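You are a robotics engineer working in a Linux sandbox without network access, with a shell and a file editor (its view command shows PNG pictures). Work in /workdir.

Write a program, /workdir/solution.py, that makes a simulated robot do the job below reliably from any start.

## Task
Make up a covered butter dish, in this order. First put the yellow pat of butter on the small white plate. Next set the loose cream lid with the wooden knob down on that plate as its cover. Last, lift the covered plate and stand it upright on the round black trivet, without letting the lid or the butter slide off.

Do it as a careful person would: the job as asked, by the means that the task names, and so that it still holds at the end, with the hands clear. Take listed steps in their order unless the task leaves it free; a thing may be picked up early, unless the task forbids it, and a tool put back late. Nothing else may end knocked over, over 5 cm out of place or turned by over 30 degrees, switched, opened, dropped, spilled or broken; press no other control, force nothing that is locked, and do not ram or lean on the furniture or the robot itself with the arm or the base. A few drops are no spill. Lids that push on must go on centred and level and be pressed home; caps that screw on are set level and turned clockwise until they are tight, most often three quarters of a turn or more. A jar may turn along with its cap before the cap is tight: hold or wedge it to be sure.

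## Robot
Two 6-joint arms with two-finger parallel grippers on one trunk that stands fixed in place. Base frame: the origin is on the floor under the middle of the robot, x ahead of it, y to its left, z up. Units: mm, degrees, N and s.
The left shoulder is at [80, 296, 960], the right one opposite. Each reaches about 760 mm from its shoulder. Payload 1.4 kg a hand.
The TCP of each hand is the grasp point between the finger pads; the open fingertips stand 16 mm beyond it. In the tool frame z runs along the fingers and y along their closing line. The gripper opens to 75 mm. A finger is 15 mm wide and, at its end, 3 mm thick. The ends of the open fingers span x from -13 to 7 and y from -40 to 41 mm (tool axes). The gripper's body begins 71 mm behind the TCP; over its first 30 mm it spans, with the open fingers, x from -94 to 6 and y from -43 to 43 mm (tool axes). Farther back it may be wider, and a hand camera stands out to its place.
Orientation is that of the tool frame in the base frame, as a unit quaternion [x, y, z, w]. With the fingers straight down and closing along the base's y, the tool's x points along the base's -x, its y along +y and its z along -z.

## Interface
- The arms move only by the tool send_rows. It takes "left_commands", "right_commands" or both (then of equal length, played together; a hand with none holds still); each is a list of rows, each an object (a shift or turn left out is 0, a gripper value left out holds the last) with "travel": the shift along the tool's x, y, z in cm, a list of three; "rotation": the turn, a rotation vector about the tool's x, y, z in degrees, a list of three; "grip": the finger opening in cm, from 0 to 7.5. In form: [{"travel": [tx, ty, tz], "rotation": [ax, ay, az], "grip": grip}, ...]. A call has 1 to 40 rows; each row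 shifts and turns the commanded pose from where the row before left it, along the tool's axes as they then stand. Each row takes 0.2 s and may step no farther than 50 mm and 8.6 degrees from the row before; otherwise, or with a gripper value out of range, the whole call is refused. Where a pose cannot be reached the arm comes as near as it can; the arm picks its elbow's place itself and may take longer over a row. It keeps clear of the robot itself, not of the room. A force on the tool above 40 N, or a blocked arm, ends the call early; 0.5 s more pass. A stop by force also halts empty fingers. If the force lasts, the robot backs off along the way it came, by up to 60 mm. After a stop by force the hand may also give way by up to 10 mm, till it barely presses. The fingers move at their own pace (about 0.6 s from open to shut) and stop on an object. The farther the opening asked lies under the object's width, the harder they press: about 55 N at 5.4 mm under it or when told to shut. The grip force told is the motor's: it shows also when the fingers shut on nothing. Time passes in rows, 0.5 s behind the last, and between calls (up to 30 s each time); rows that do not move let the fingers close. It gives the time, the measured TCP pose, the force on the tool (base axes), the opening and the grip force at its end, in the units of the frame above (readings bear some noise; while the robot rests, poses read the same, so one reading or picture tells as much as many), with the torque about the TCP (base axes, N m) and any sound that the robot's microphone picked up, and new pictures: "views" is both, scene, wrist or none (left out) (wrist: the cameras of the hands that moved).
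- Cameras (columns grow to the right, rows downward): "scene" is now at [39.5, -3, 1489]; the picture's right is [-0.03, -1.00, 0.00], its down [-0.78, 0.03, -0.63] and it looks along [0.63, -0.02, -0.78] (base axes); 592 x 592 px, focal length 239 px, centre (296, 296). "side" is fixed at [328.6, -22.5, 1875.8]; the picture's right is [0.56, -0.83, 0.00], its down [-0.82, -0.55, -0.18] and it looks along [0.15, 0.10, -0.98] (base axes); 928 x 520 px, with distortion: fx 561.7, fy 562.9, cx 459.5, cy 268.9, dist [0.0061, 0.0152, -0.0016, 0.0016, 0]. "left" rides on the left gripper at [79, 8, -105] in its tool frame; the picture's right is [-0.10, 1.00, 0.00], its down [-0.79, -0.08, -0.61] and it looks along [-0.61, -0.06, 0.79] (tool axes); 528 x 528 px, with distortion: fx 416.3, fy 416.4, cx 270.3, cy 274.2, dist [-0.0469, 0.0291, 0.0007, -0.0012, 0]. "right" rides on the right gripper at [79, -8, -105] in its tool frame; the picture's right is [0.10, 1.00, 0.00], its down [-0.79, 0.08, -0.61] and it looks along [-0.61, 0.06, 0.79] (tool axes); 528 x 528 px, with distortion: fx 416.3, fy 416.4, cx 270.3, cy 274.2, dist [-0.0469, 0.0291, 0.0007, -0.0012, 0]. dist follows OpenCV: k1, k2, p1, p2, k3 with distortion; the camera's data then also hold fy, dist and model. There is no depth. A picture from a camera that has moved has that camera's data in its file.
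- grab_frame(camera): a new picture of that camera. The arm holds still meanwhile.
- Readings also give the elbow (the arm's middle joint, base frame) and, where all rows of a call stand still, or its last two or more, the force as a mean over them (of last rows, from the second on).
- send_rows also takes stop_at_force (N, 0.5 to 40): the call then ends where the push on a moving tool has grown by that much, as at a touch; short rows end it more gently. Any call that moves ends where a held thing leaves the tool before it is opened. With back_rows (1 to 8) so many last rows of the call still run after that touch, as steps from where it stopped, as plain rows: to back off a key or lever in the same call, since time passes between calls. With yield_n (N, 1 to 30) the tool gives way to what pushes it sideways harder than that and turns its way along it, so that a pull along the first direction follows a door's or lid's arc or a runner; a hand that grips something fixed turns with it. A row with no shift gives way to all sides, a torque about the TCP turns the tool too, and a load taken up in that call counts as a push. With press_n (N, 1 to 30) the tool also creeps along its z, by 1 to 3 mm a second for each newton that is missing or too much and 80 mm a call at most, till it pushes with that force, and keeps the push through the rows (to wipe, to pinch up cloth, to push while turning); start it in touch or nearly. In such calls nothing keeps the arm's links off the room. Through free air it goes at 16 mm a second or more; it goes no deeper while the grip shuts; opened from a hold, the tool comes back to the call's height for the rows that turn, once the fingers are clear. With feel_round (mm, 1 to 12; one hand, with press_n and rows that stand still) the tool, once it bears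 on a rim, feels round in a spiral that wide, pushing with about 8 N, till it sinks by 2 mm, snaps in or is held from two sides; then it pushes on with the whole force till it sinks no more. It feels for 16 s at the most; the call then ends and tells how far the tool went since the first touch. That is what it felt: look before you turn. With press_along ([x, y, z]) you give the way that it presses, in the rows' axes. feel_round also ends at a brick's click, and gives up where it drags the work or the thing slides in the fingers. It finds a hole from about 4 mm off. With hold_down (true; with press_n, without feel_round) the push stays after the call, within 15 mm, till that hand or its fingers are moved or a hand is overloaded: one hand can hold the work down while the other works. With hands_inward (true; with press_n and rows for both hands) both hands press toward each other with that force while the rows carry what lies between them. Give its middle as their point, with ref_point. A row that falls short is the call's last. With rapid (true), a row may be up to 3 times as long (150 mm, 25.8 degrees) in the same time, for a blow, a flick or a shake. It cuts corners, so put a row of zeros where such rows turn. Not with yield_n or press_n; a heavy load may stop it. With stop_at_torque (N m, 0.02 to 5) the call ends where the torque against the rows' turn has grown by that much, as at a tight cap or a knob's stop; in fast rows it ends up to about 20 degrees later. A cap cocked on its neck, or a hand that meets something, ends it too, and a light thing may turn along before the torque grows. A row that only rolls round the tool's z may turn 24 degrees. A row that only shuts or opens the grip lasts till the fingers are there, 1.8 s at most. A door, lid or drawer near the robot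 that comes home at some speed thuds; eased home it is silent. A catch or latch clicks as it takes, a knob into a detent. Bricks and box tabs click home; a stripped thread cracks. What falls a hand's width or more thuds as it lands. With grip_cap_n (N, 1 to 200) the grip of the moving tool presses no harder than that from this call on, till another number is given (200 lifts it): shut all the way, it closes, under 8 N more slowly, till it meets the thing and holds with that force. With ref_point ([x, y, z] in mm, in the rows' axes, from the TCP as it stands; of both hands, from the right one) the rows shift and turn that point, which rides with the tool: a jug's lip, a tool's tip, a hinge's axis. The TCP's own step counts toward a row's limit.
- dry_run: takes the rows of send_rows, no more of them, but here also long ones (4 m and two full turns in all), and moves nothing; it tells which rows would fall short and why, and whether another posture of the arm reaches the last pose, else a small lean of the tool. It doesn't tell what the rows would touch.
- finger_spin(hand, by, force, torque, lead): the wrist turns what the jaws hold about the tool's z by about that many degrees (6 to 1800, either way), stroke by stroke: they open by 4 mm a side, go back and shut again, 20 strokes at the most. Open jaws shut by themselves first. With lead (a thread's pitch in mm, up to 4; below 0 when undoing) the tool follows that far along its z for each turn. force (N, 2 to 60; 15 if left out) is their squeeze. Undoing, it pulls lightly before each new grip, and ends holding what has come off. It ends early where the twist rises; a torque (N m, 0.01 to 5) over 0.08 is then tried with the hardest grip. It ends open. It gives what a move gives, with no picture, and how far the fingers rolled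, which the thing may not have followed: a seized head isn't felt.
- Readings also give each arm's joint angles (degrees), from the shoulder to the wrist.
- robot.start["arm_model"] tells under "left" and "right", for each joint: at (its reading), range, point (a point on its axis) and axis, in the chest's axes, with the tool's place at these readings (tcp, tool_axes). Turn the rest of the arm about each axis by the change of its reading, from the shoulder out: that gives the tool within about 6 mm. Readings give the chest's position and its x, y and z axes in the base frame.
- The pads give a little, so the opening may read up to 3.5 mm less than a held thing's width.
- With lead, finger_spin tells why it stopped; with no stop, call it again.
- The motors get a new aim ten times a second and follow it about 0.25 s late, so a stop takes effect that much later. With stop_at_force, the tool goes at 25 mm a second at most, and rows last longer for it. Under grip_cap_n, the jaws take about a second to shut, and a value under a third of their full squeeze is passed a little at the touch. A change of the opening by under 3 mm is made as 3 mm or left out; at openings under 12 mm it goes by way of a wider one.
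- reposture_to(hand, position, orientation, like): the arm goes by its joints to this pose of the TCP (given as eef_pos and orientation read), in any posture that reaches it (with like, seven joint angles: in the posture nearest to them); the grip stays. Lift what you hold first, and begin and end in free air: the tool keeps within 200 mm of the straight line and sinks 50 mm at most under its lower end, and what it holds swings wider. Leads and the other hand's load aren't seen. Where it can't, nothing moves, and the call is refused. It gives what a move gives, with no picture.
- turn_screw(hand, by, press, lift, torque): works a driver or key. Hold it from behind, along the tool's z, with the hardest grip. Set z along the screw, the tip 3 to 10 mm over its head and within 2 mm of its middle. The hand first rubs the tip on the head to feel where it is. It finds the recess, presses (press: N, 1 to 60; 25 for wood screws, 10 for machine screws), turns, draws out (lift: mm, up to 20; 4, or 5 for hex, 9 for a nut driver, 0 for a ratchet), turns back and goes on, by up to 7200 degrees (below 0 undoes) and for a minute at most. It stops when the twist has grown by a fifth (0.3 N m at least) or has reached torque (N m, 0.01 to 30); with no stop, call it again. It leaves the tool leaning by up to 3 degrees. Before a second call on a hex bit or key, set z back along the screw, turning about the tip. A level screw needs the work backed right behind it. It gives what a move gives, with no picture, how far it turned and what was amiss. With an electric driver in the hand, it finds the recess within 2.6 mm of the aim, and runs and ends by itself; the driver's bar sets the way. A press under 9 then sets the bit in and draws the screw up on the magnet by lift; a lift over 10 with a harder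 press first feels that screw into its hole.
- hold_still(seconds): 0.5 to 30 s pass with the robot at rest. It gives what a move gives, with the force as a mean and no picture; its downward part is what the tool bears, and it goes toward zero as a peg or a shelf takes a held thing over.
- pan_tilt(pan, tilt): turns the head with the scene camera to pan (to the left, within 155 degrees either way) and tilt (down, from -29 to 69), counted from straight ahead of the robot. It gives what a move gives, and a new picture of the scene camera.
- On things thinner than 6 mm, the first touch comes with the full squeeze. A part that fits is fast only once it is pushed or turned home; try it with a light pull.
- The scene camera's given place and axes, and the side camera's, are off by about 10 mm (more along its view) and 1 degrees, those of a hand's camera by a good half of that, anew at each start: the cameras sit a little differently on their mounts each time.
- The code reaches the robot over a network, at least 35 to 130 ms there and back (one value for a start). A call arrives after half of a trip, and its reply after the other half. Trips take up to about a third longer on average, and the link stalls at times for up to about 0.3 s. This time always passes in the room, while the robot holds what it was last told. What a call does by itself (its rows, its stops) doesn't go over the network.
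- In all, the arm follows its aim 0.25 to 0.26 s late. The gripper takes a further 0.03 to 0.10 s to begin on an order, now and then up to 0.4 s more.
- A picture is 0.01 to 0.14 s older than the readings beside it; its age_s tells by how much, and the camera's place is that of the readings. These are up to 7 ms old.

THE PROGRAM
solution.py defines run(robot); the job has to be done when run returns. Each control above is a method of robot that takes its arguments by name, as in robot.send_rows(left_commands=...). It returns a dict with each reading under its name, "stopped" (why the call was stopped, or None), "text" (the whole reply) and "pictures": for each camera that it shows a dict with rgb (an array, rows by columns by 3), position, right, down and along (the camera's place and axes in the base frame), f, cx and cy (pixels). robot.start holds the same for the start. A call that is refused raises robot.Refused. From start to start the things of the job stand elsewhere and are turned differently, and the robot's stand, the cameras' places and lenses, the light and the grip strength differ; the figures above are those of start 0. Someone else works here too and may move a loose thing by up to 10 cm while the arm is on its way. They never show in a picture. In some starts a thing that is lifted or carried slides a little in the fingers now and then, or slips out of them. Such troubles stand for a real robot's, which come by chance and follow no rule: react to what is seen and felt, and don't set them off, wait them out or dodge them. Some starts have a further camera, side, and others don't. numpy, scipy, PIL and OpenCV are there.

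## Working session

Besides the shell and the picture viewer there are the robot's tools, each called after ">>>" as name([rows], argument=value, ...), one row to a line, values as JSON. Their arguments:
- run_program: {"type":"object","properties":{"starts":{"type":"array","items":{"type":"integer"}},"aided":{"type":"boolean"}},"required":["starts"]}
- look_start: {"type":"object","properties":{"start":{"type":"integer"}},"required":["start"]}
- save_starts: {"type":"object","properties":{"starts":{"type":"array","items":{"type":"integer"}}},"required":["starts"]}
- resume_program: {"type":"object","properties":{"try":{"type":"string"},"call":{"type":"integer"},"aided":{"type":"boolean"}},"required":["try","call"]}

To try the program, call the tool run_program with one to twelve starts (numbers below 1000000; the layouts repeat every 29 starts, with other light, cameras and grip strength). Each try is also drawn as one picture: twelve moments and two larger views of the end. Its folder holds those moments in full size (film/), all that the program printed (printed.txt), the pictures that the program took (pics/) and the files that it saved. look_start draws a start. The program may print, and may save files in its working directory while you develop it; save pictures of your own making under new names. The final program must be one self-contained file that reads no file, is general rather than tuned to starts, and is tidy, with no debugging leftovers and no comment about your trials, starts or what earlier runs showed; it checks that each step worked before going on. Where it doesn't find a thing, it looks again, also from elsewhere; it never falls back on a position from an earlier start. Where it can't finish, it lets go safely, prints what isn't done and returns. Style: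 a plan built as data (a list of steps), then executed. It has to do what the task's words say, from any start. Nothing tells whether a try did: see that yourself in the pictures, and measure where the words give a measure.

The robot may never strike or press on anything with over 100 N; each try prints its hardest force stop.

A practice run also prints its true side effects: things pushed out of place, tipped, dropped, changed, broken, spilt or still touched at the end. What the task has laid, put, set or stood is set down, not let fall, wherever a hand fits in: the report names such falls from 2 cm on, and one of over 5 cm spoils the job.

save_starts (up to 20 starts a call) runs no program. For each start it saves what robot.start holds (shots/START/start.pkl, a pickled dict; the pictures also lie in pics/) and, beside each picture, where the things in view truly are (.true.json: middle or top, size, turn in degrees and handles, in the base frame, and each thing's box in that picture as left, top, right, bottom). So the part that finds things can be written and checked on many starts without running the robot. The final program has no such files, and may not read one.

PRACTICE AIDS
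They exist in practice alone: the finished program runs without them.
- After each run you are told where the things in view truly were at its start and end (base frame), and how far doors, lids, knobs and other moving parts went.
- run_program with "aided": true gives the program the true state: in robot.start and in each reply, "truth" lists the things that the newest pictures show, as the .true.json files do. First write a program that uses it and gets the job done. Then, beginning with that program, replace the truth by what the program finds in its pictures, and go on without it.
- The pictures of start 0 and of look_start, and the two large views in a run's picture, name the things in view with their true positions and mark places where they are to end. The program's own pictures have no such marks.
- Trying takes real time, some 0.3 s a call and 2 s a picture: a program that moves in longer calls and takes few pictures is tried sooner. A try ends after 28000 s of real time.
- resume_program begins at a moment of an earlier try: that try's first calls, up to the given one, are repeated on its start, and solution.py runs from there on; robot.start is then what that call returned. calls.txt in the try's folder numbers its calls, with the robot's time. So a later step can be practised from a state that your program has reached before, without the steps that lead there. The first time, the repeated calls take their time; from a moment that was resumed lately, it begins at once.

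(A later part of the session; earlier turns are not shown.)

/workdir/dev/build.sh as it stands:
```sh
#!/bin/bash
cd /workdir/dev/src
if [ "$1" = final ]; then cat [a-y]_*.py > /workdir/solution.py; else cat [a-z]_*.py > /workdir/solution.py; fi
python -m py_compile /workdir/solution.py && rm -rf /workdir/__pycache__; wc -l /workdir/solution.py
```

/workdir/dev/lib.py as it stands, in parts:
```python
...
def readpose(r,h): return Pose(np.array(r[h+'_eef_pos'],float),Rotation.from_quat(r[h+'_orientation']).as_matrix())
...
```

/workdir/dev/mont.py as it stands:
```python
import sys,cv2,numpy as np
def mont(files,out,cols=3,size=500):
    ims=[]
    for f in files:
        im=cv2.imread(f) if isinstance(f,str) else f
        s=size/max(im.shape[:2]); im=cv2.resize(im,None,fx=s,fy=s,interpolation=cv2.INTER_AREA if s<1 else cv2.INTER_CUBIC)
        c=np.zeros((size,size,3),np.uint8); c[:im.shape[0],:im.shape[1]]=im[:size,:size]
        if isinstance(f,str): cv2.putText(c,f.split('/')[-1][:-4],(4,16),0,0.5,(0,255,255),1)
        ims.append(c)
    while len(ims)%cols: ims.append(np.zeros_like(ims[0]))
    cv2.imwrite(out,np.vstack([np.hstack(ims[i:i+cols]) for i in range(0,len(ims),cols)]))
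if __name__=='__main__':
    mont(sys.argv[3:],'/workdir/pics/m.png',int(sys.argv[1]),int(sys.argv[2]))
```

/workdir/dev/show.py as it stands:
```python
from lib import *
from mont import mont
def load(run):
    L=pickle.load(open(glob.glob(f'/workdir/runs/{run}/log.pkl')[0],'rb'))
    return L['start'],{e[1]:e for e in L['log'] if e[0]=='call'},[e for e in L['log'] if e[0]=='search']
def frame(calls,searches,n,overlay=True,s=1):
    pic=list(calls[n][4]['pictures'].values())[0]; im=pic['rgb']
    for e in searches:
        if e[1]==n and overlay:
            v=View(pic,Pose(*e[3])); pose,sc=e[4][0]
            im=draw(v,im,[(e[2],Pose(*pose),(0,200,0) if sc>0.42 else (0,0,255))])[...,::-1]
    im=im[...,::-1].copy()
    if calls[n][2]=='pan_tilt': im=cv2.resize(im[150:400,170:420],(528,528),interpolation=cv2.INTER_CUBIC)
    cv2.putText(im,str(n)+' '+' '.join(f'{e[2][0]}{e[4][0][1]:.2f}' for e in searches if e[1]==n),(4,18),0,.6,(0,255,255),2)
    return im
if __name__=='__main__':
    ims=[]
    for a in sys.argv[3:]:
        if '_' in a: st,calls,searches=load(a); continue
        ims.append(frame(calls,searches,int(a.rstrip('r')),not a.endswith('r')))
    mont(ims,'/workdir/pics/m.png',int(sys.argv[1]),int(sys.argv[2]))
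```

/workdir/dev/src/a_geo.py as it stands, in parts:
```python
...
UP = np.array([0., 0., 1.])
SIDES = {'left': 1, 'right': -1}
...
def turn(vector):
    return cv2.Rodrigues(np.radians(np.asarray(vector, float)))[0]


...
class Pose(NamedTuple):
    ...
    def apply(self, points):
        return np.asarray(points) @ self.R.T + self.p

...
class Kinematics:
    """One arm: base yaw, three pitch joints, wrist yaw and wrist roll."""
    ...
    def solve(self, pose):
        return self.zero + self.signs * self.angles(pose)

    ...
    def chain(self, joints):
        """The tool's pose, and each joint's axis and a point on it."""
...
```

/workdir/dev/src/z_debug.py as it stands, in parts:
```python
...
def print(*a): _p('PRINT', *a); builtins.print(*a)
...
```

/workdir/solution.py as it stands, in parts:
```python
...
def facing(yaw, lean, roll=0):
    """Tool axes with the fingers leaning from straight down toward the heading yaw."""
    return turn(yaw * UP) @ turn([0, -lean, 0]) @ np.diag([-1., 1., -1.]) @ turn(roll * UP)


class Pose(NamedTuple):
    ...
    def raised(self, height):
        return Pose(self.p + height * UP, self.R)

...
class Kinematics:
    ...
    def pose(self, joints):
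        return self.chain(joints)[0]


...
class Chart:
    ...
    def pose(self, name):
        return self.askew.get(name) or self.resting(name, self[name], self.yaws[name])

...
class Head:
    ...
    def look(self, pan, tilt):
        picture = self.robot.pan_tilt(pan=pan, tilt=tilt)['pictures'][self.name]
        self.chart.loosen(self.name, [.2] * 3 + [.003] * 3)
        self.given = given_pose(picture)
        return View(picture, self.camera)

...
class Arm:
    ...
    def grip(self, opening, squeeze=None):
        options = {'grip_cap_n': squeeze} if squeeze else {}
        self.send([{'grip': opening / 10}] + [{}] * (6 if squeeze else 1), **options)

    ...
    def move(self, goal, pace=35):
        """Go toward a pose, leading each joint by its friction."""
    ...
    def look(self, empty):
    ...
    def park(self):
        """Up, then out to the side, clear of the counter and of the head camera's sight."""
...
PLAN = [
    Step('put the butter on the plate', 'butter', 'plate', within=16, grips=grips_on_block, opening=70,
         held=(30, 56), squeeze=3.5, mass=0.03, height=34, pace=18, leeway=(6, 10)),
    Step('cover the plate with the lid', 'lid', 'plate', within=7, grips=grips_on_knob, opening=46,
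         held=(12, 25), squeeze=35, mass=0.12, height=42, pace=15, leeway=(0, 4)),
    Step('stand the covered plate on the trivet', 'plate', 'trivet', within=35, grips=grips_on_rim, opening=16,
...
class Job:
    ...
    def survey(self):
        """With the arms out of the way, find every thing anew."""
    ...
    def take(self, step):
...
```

View /workdir/pics/m.png

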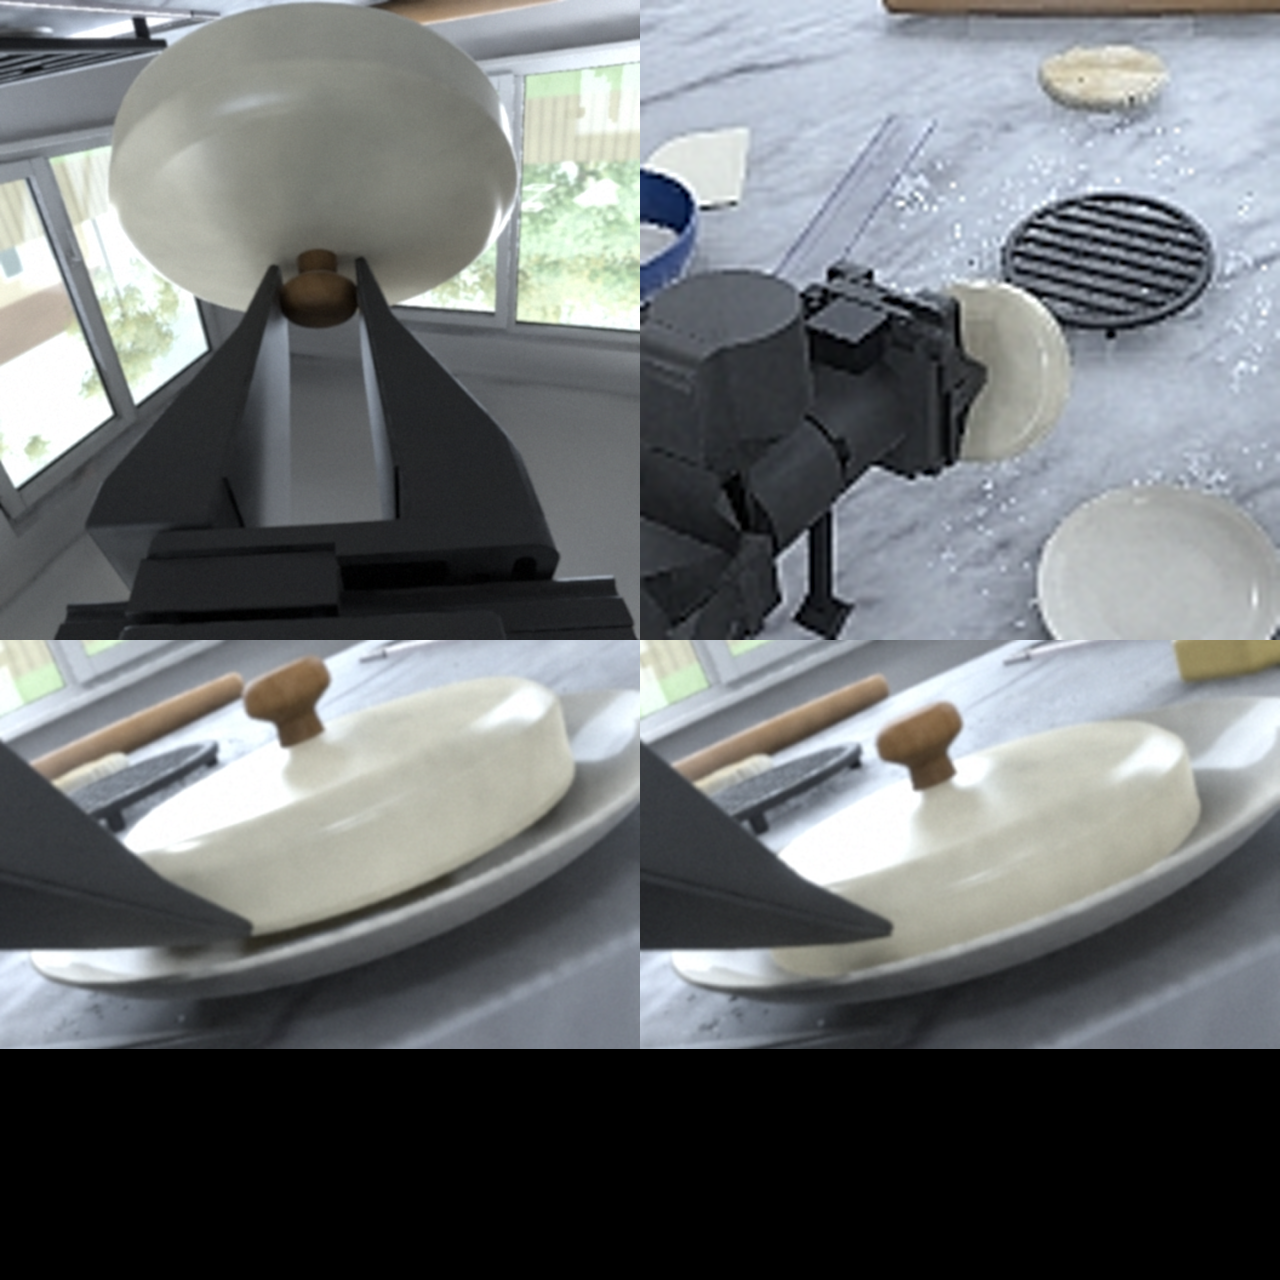

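```bash
cd /workdir/dev; ./build.sh; cat >> ../solution.py <<'E'
def _run(robot):
    job=Job(robot); job.survey(); step=PLAN[1]
    arm=job.take(step)
    arm.move(arm.pose.raised(60),15)
    other=[a for a in job.arms if a is not arm][0]
    p=arm.pose; arm.move(Pose(np.array([480,100,1130.]),facing(-70,90)),20)
    other.move(Pose(np.array([470,-110,1060.]),facing(80,70)))
    other.look(False)
    other.move(Pose(np.array([510,-40,1070.]),facing(80,75)))
    other.look(False)
    other.move(Pose(np.array([520,-60,1140.]),facing(90,45)))
    other.look(False)
    other.park()
    arm.move(p,20); arm.move(p.raised(-58),10); arm.grip(40); arm.move(p)
E
```

```text
1021 /workdir/solution.py
```

>>> run_program(starts=[0])

```text
start 0: the program ran to its end; ended at 46 s after 26 calls; force stops 0; side effects: bean canister/cap is still touched; picture: runs/008_start0/film.png
truly, at the start (base frame, mm): butter pat middle [548.0, -188.0, 921.0]; butter plate top [430.0, -11.0, 916.0], turned -93.0 degrees; lid middle [454.0, 220.0, 932.0], turned -90.0 degrees; side plate middle [430.0, -11.0, 920.0], turned -93.0 degrees; trivet top [765.0, 25.0, 928.0], turned 69.0 degrees; oven mode dial middle [324.0, -462.0, 817.0], turned to 0.0 degrees (shut 0.0, open 270.0); cherry pie middle [499.0, 470.0, 939.0], turned -90.0 degrees; baking unit top drawer middle [581.0, 140.0, 744.0], slid to 0.0 (shut 0.0, open 420.0); front left hob knob middle [488.0, -528.0, 924.0], turned to 0.0 degrees (shut 0.0, open 180.0); back left hob knob middle [488.0, -618.0, 924.0], turned to 0.0 degrees (shut 0.0, open 180.0)
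truly, at the end (base frame, mm): butter pat middle [548.0, -188.0, 921.0]; butter plate top [430.0, -11.0, 916.0], turned -93.0 degrees; lid middle [484.0, 91.0, 1116.0], turned -153.0 degrees; side plate middle [430.0, -11.0, 920.0], turned -93.0 degrees; trivet top [765.0, 25.0, 928.0], turned 69.0 degrees; trivet middle [765.0, 25.0, 919.0], turned 69.0 degrees; baking unit top drawer middle [581.0, 140.0, 744.0], slid to 0.0 (shut 0.0, open 420.0); cherry pie middle [499.0, 470.0, 939.0], turned -90.0 degrees; white pie dish middle [499.0, 470.0, 932.0], turned -90.0 degrees
truly, parts that move: oven mode dial turns from 0 (shut) to 270 (open) degrees: 0 at the start, 0 to 0 on the way, 0 at the end; baking unit top drawer slides from 0 (shut) to 420 (open) mm: 0 at the start, 0 to 0 on the way, 0 at the end; front left hob knob turns from 0 (shut) to 180 (open) degrees: 0 at the start, 0 to 0 on the way, 0 at the end; back left hob knob turns from 0 (shut) to 180 (open) degrees: 0 at the start, 0 to 0 on the way, 0 at the end; back right hob knob turns from 0 (shut) to 180 (open) degrees: 0 at the start, 0 to 0 on the way, 0 at the end; front right hob knob turns from 0 (shut) to 180 (open) degrees: 0 at the start, 0 to 0 on the way, 0 at the end
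EXC <run_path>.Setback: the right arm cannot reach a pose
```

```bash
cd /workdir/dev; python mont.py 3 528 $(ls ../runs/008_start0/pics/*_right.png | tail -3); grep -h -o 'goal[^}]*' ../shots/0/pics/*.json | head -3
```

```text
(no output)
```

View /workdir/pics/m.png

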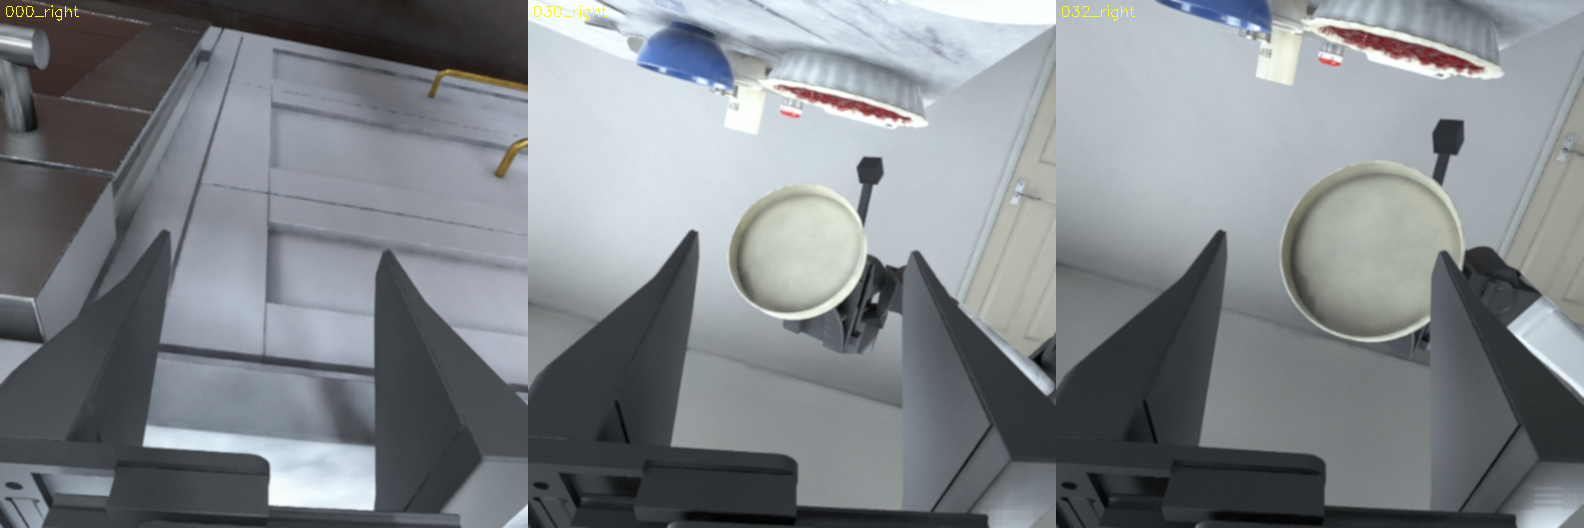

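```bash
cd /workdir/dev; cat > lag.py <<'E'
from show import *
def lags(run):
    st,calls,S=load(run); K={h:Kinematics(st,h) for h in SIDES}; cmd={h:readpose(st,h) for h in SIDES}; q0={h:K[h].solve(cmd[h]) for h in SIDES}; out=[]
    for n,c in calls.items():
        for h in SIDES:
            rows=c[3].get(h+'_commands')
            if not rows: continue
            for r in rows: cmd[h]=cmd[h]@Pose(np.array(r.get('travel',[0,0,0]))*10.,turn(r.get('rotation',[0,0,0])))
            rep=c[4]; P=readpose(rep,h); q=K[h].solve(P); _,A,V=K[h].chain(q)
            tau=np.sum(A*np.cross(P.apply([0,-25,78])-V,-0.00981*UP),1)
            out.append((n,h,q-q0[h],K[h].solve(cmd[h])-q,tau,rep[h+'_opening'],np.array(rep[h+'_joint angles'])[[0,1,3,4,5,6]]-q,rep[h+'_ft_force'])); q0[h]=q
    return out
if __name__=='__main__':
    for n,h,dq,lag,tau,w,dj,F in lags(sys.argv[1]):
        if n>=int(sys.argv[2]): print(n,h[0],dq.round(1)[1:4],'lag',lag,'tau/kg',tau.round(1)[1:],w,dj.round(1)[1:4])
E
python lag.py 006_start0 84
```

```text
84 l [ 4.9 -1.4 -3.4] lag [ 0.23  0.41 -0.73 -0.35  0.11  0.27] tau/kg [ 4.3  4.7  2.7  0.4 -0.4] 16.3 [ 0.  -0.1  0. ]
85 l [ 2.3 -1.1 -1.5] lag [ 0.1   0.21 -0.59 -0.21 -0.11 -0.02] tau/kg [ 4.4  4.6  2.7  0.4 -0.4] 16.3 [-0.   0.1 -0.2]
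87 l [ 4.4 -1.8 -2.5] lag [ 0.35  0.35 -0.65 -0.28  0.2   0.05] tau/kg [ 4.5  4.6  2.7  0.4 -0.4] 16.3 [ 0.   0.  -0.2]
88 l [ 2.  -0.8 -1.1] lag [ 0.57  0.34 -0.7  -0.28  0.55  0.4 ] tau/kg [ 4.6  4.5  2.7  0.4 -0.4] 16.3 [ 0.  -0.  -0.1]
90 l [ 0.1 -0.1 -0.3] lag [ 0.58  0.23 -0.57  0.06  0.6   0.3 ] tau/kg [ 4.6  4.5  2.7  0.4 -0.4] 2.1 [-0.1 -0.  -0. ]
91 l [-5.6 -3.8 14.2] lag [ 0.22 -1.28 -1.63 -2.65 -0.26  0.24] tau/kg [ 4.4  4.7  2.6  0.4 -0.3] 2.1 [ 0.1 -0.1  0.1]
92 l [-0.6 -0.8 -0.2] lag [ 0.16 -1.37 -1.75 -5.55 -0.69  0.64] tau/kg [ 4.5  4.7  2.6  0.4 -0.3] 2.1 [-0.  -0.1  0.1]
94 l [ 17.9 -22.1   3.2] lag [-0.02 -0.61 -1.45 -4.96 -0.5   1.25] tau/kg [ 5.4  4.9  2.7  0.3 -0.3] 2.1 [-0.1  0.1 -0.2]
96 l [ 17.4 -23.5   2.4] lag [-0.13 -0.48 -1.98 -4.69 -0.59  0.7 ] tau/kg [ 6.4  5.1  2.8  0.3 -0.4] 2.1 [ 0.  -0.1  0.1]
98 l [ 21.2 -25.4  -3.9] lag [-0.06 -0.72 -1.71 -5.84 -0.28  0.53] tau/kg [ 7.3  5.3  2.9  0.2 -0.4] 2.1 [-0.   0.1  0. ]
100 l [ 1.1 -4.6  9.5] lag [ 0.18 -0.54 -2.25 -3.74 -0.21  0.97] tau/kg [ 7.3  5.2  2.8  0.3 -0.4] 2.1 [-0. -0.  0.]
101 l [-0.1 -0.2  0.6] lag [ 0.2  -1.51 -1.83 -2.9  -0.09  0.98] tau/kg [ 7.3  5.2  2.8  0.3 -0.4] 2.1 [ 0.1 -0.1  0.2]
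103 l [ 1.4 -7.5 10.4] lag [-0.04 -0.47 -1.51 -3.31 -0.18  0.97] tau/kg [ 7.2  5.2  2.7  0.3 -0.4] 2.1 [-0.1  0.1 -0.1]
104 l [-0.1  0.5 -0.6] lag [-0.02 -0.01 -1.47 -3.13 -0.09  1.01] tau/kg [ 7.2  5.2  2.7  0.3 -0.4] 2.1 [-0.  -0.1  0.1]
105 l [ 0.5 -1.   0.7] lag [-0.02 -0.13 -1.19 -3.3  -0.12  1.08] tau/kg [ 7.3  5.2  2.7  0.3 -0.4] 2.1 [-0.1  0.2 -0.2]
106 l [ 0.2  0.4 -1.2] lag [-0.02  0.1  -0.23 -3.64 -0.18  1.05] tau/kg [ 7.3  5.2  2.7  0.3 -0.4] 2.1 [ 0.1 -0.2  0.1]
107 l [-0.   1.2 -2. ] lag [-0.06 -0.06 -0.3  -2.08 -0.14  0.89] tau/kg [ 7.3  5.2  2.7  0.3 -0.4] 2.1 [0.  0.1 0. ]
109 l [-0.   0.  -0.4] lag [-0.04 -0.06 -0.31 -1.66 -0.17  0.59] tau/kg [ 7.3  5.2  2.8  0.3 -0.4] 16.0 [ 0. -0.  0.]
110 l [-8.9 12.2 -5.2] lag [-0.05 -1.22  0.83 -0.83 -0.19  0.27] tau/kg [ 7.1  5.2  2.8  0.3 -0.4] 16.0 [ 0.  -0.1  0. ]
111 l [-18.5  18.5  -1.5] lag [-0.05 -0.73  0.04  1.01 -0.26 -0.01] tau/kg [ 6.4  5.3  2.8  0.3 -0.4] 16.0 [-0.   0.  -0.1]
113 l [-36.8  11.3  73.5] lag [ 0.2  -0.5   0.79  0.29  0.73  0.2 ] tau/kg [ 2.2  2.7  0.3  0.2 -0. ] 16.0 [ 0.1 -0.1  0.1]
```

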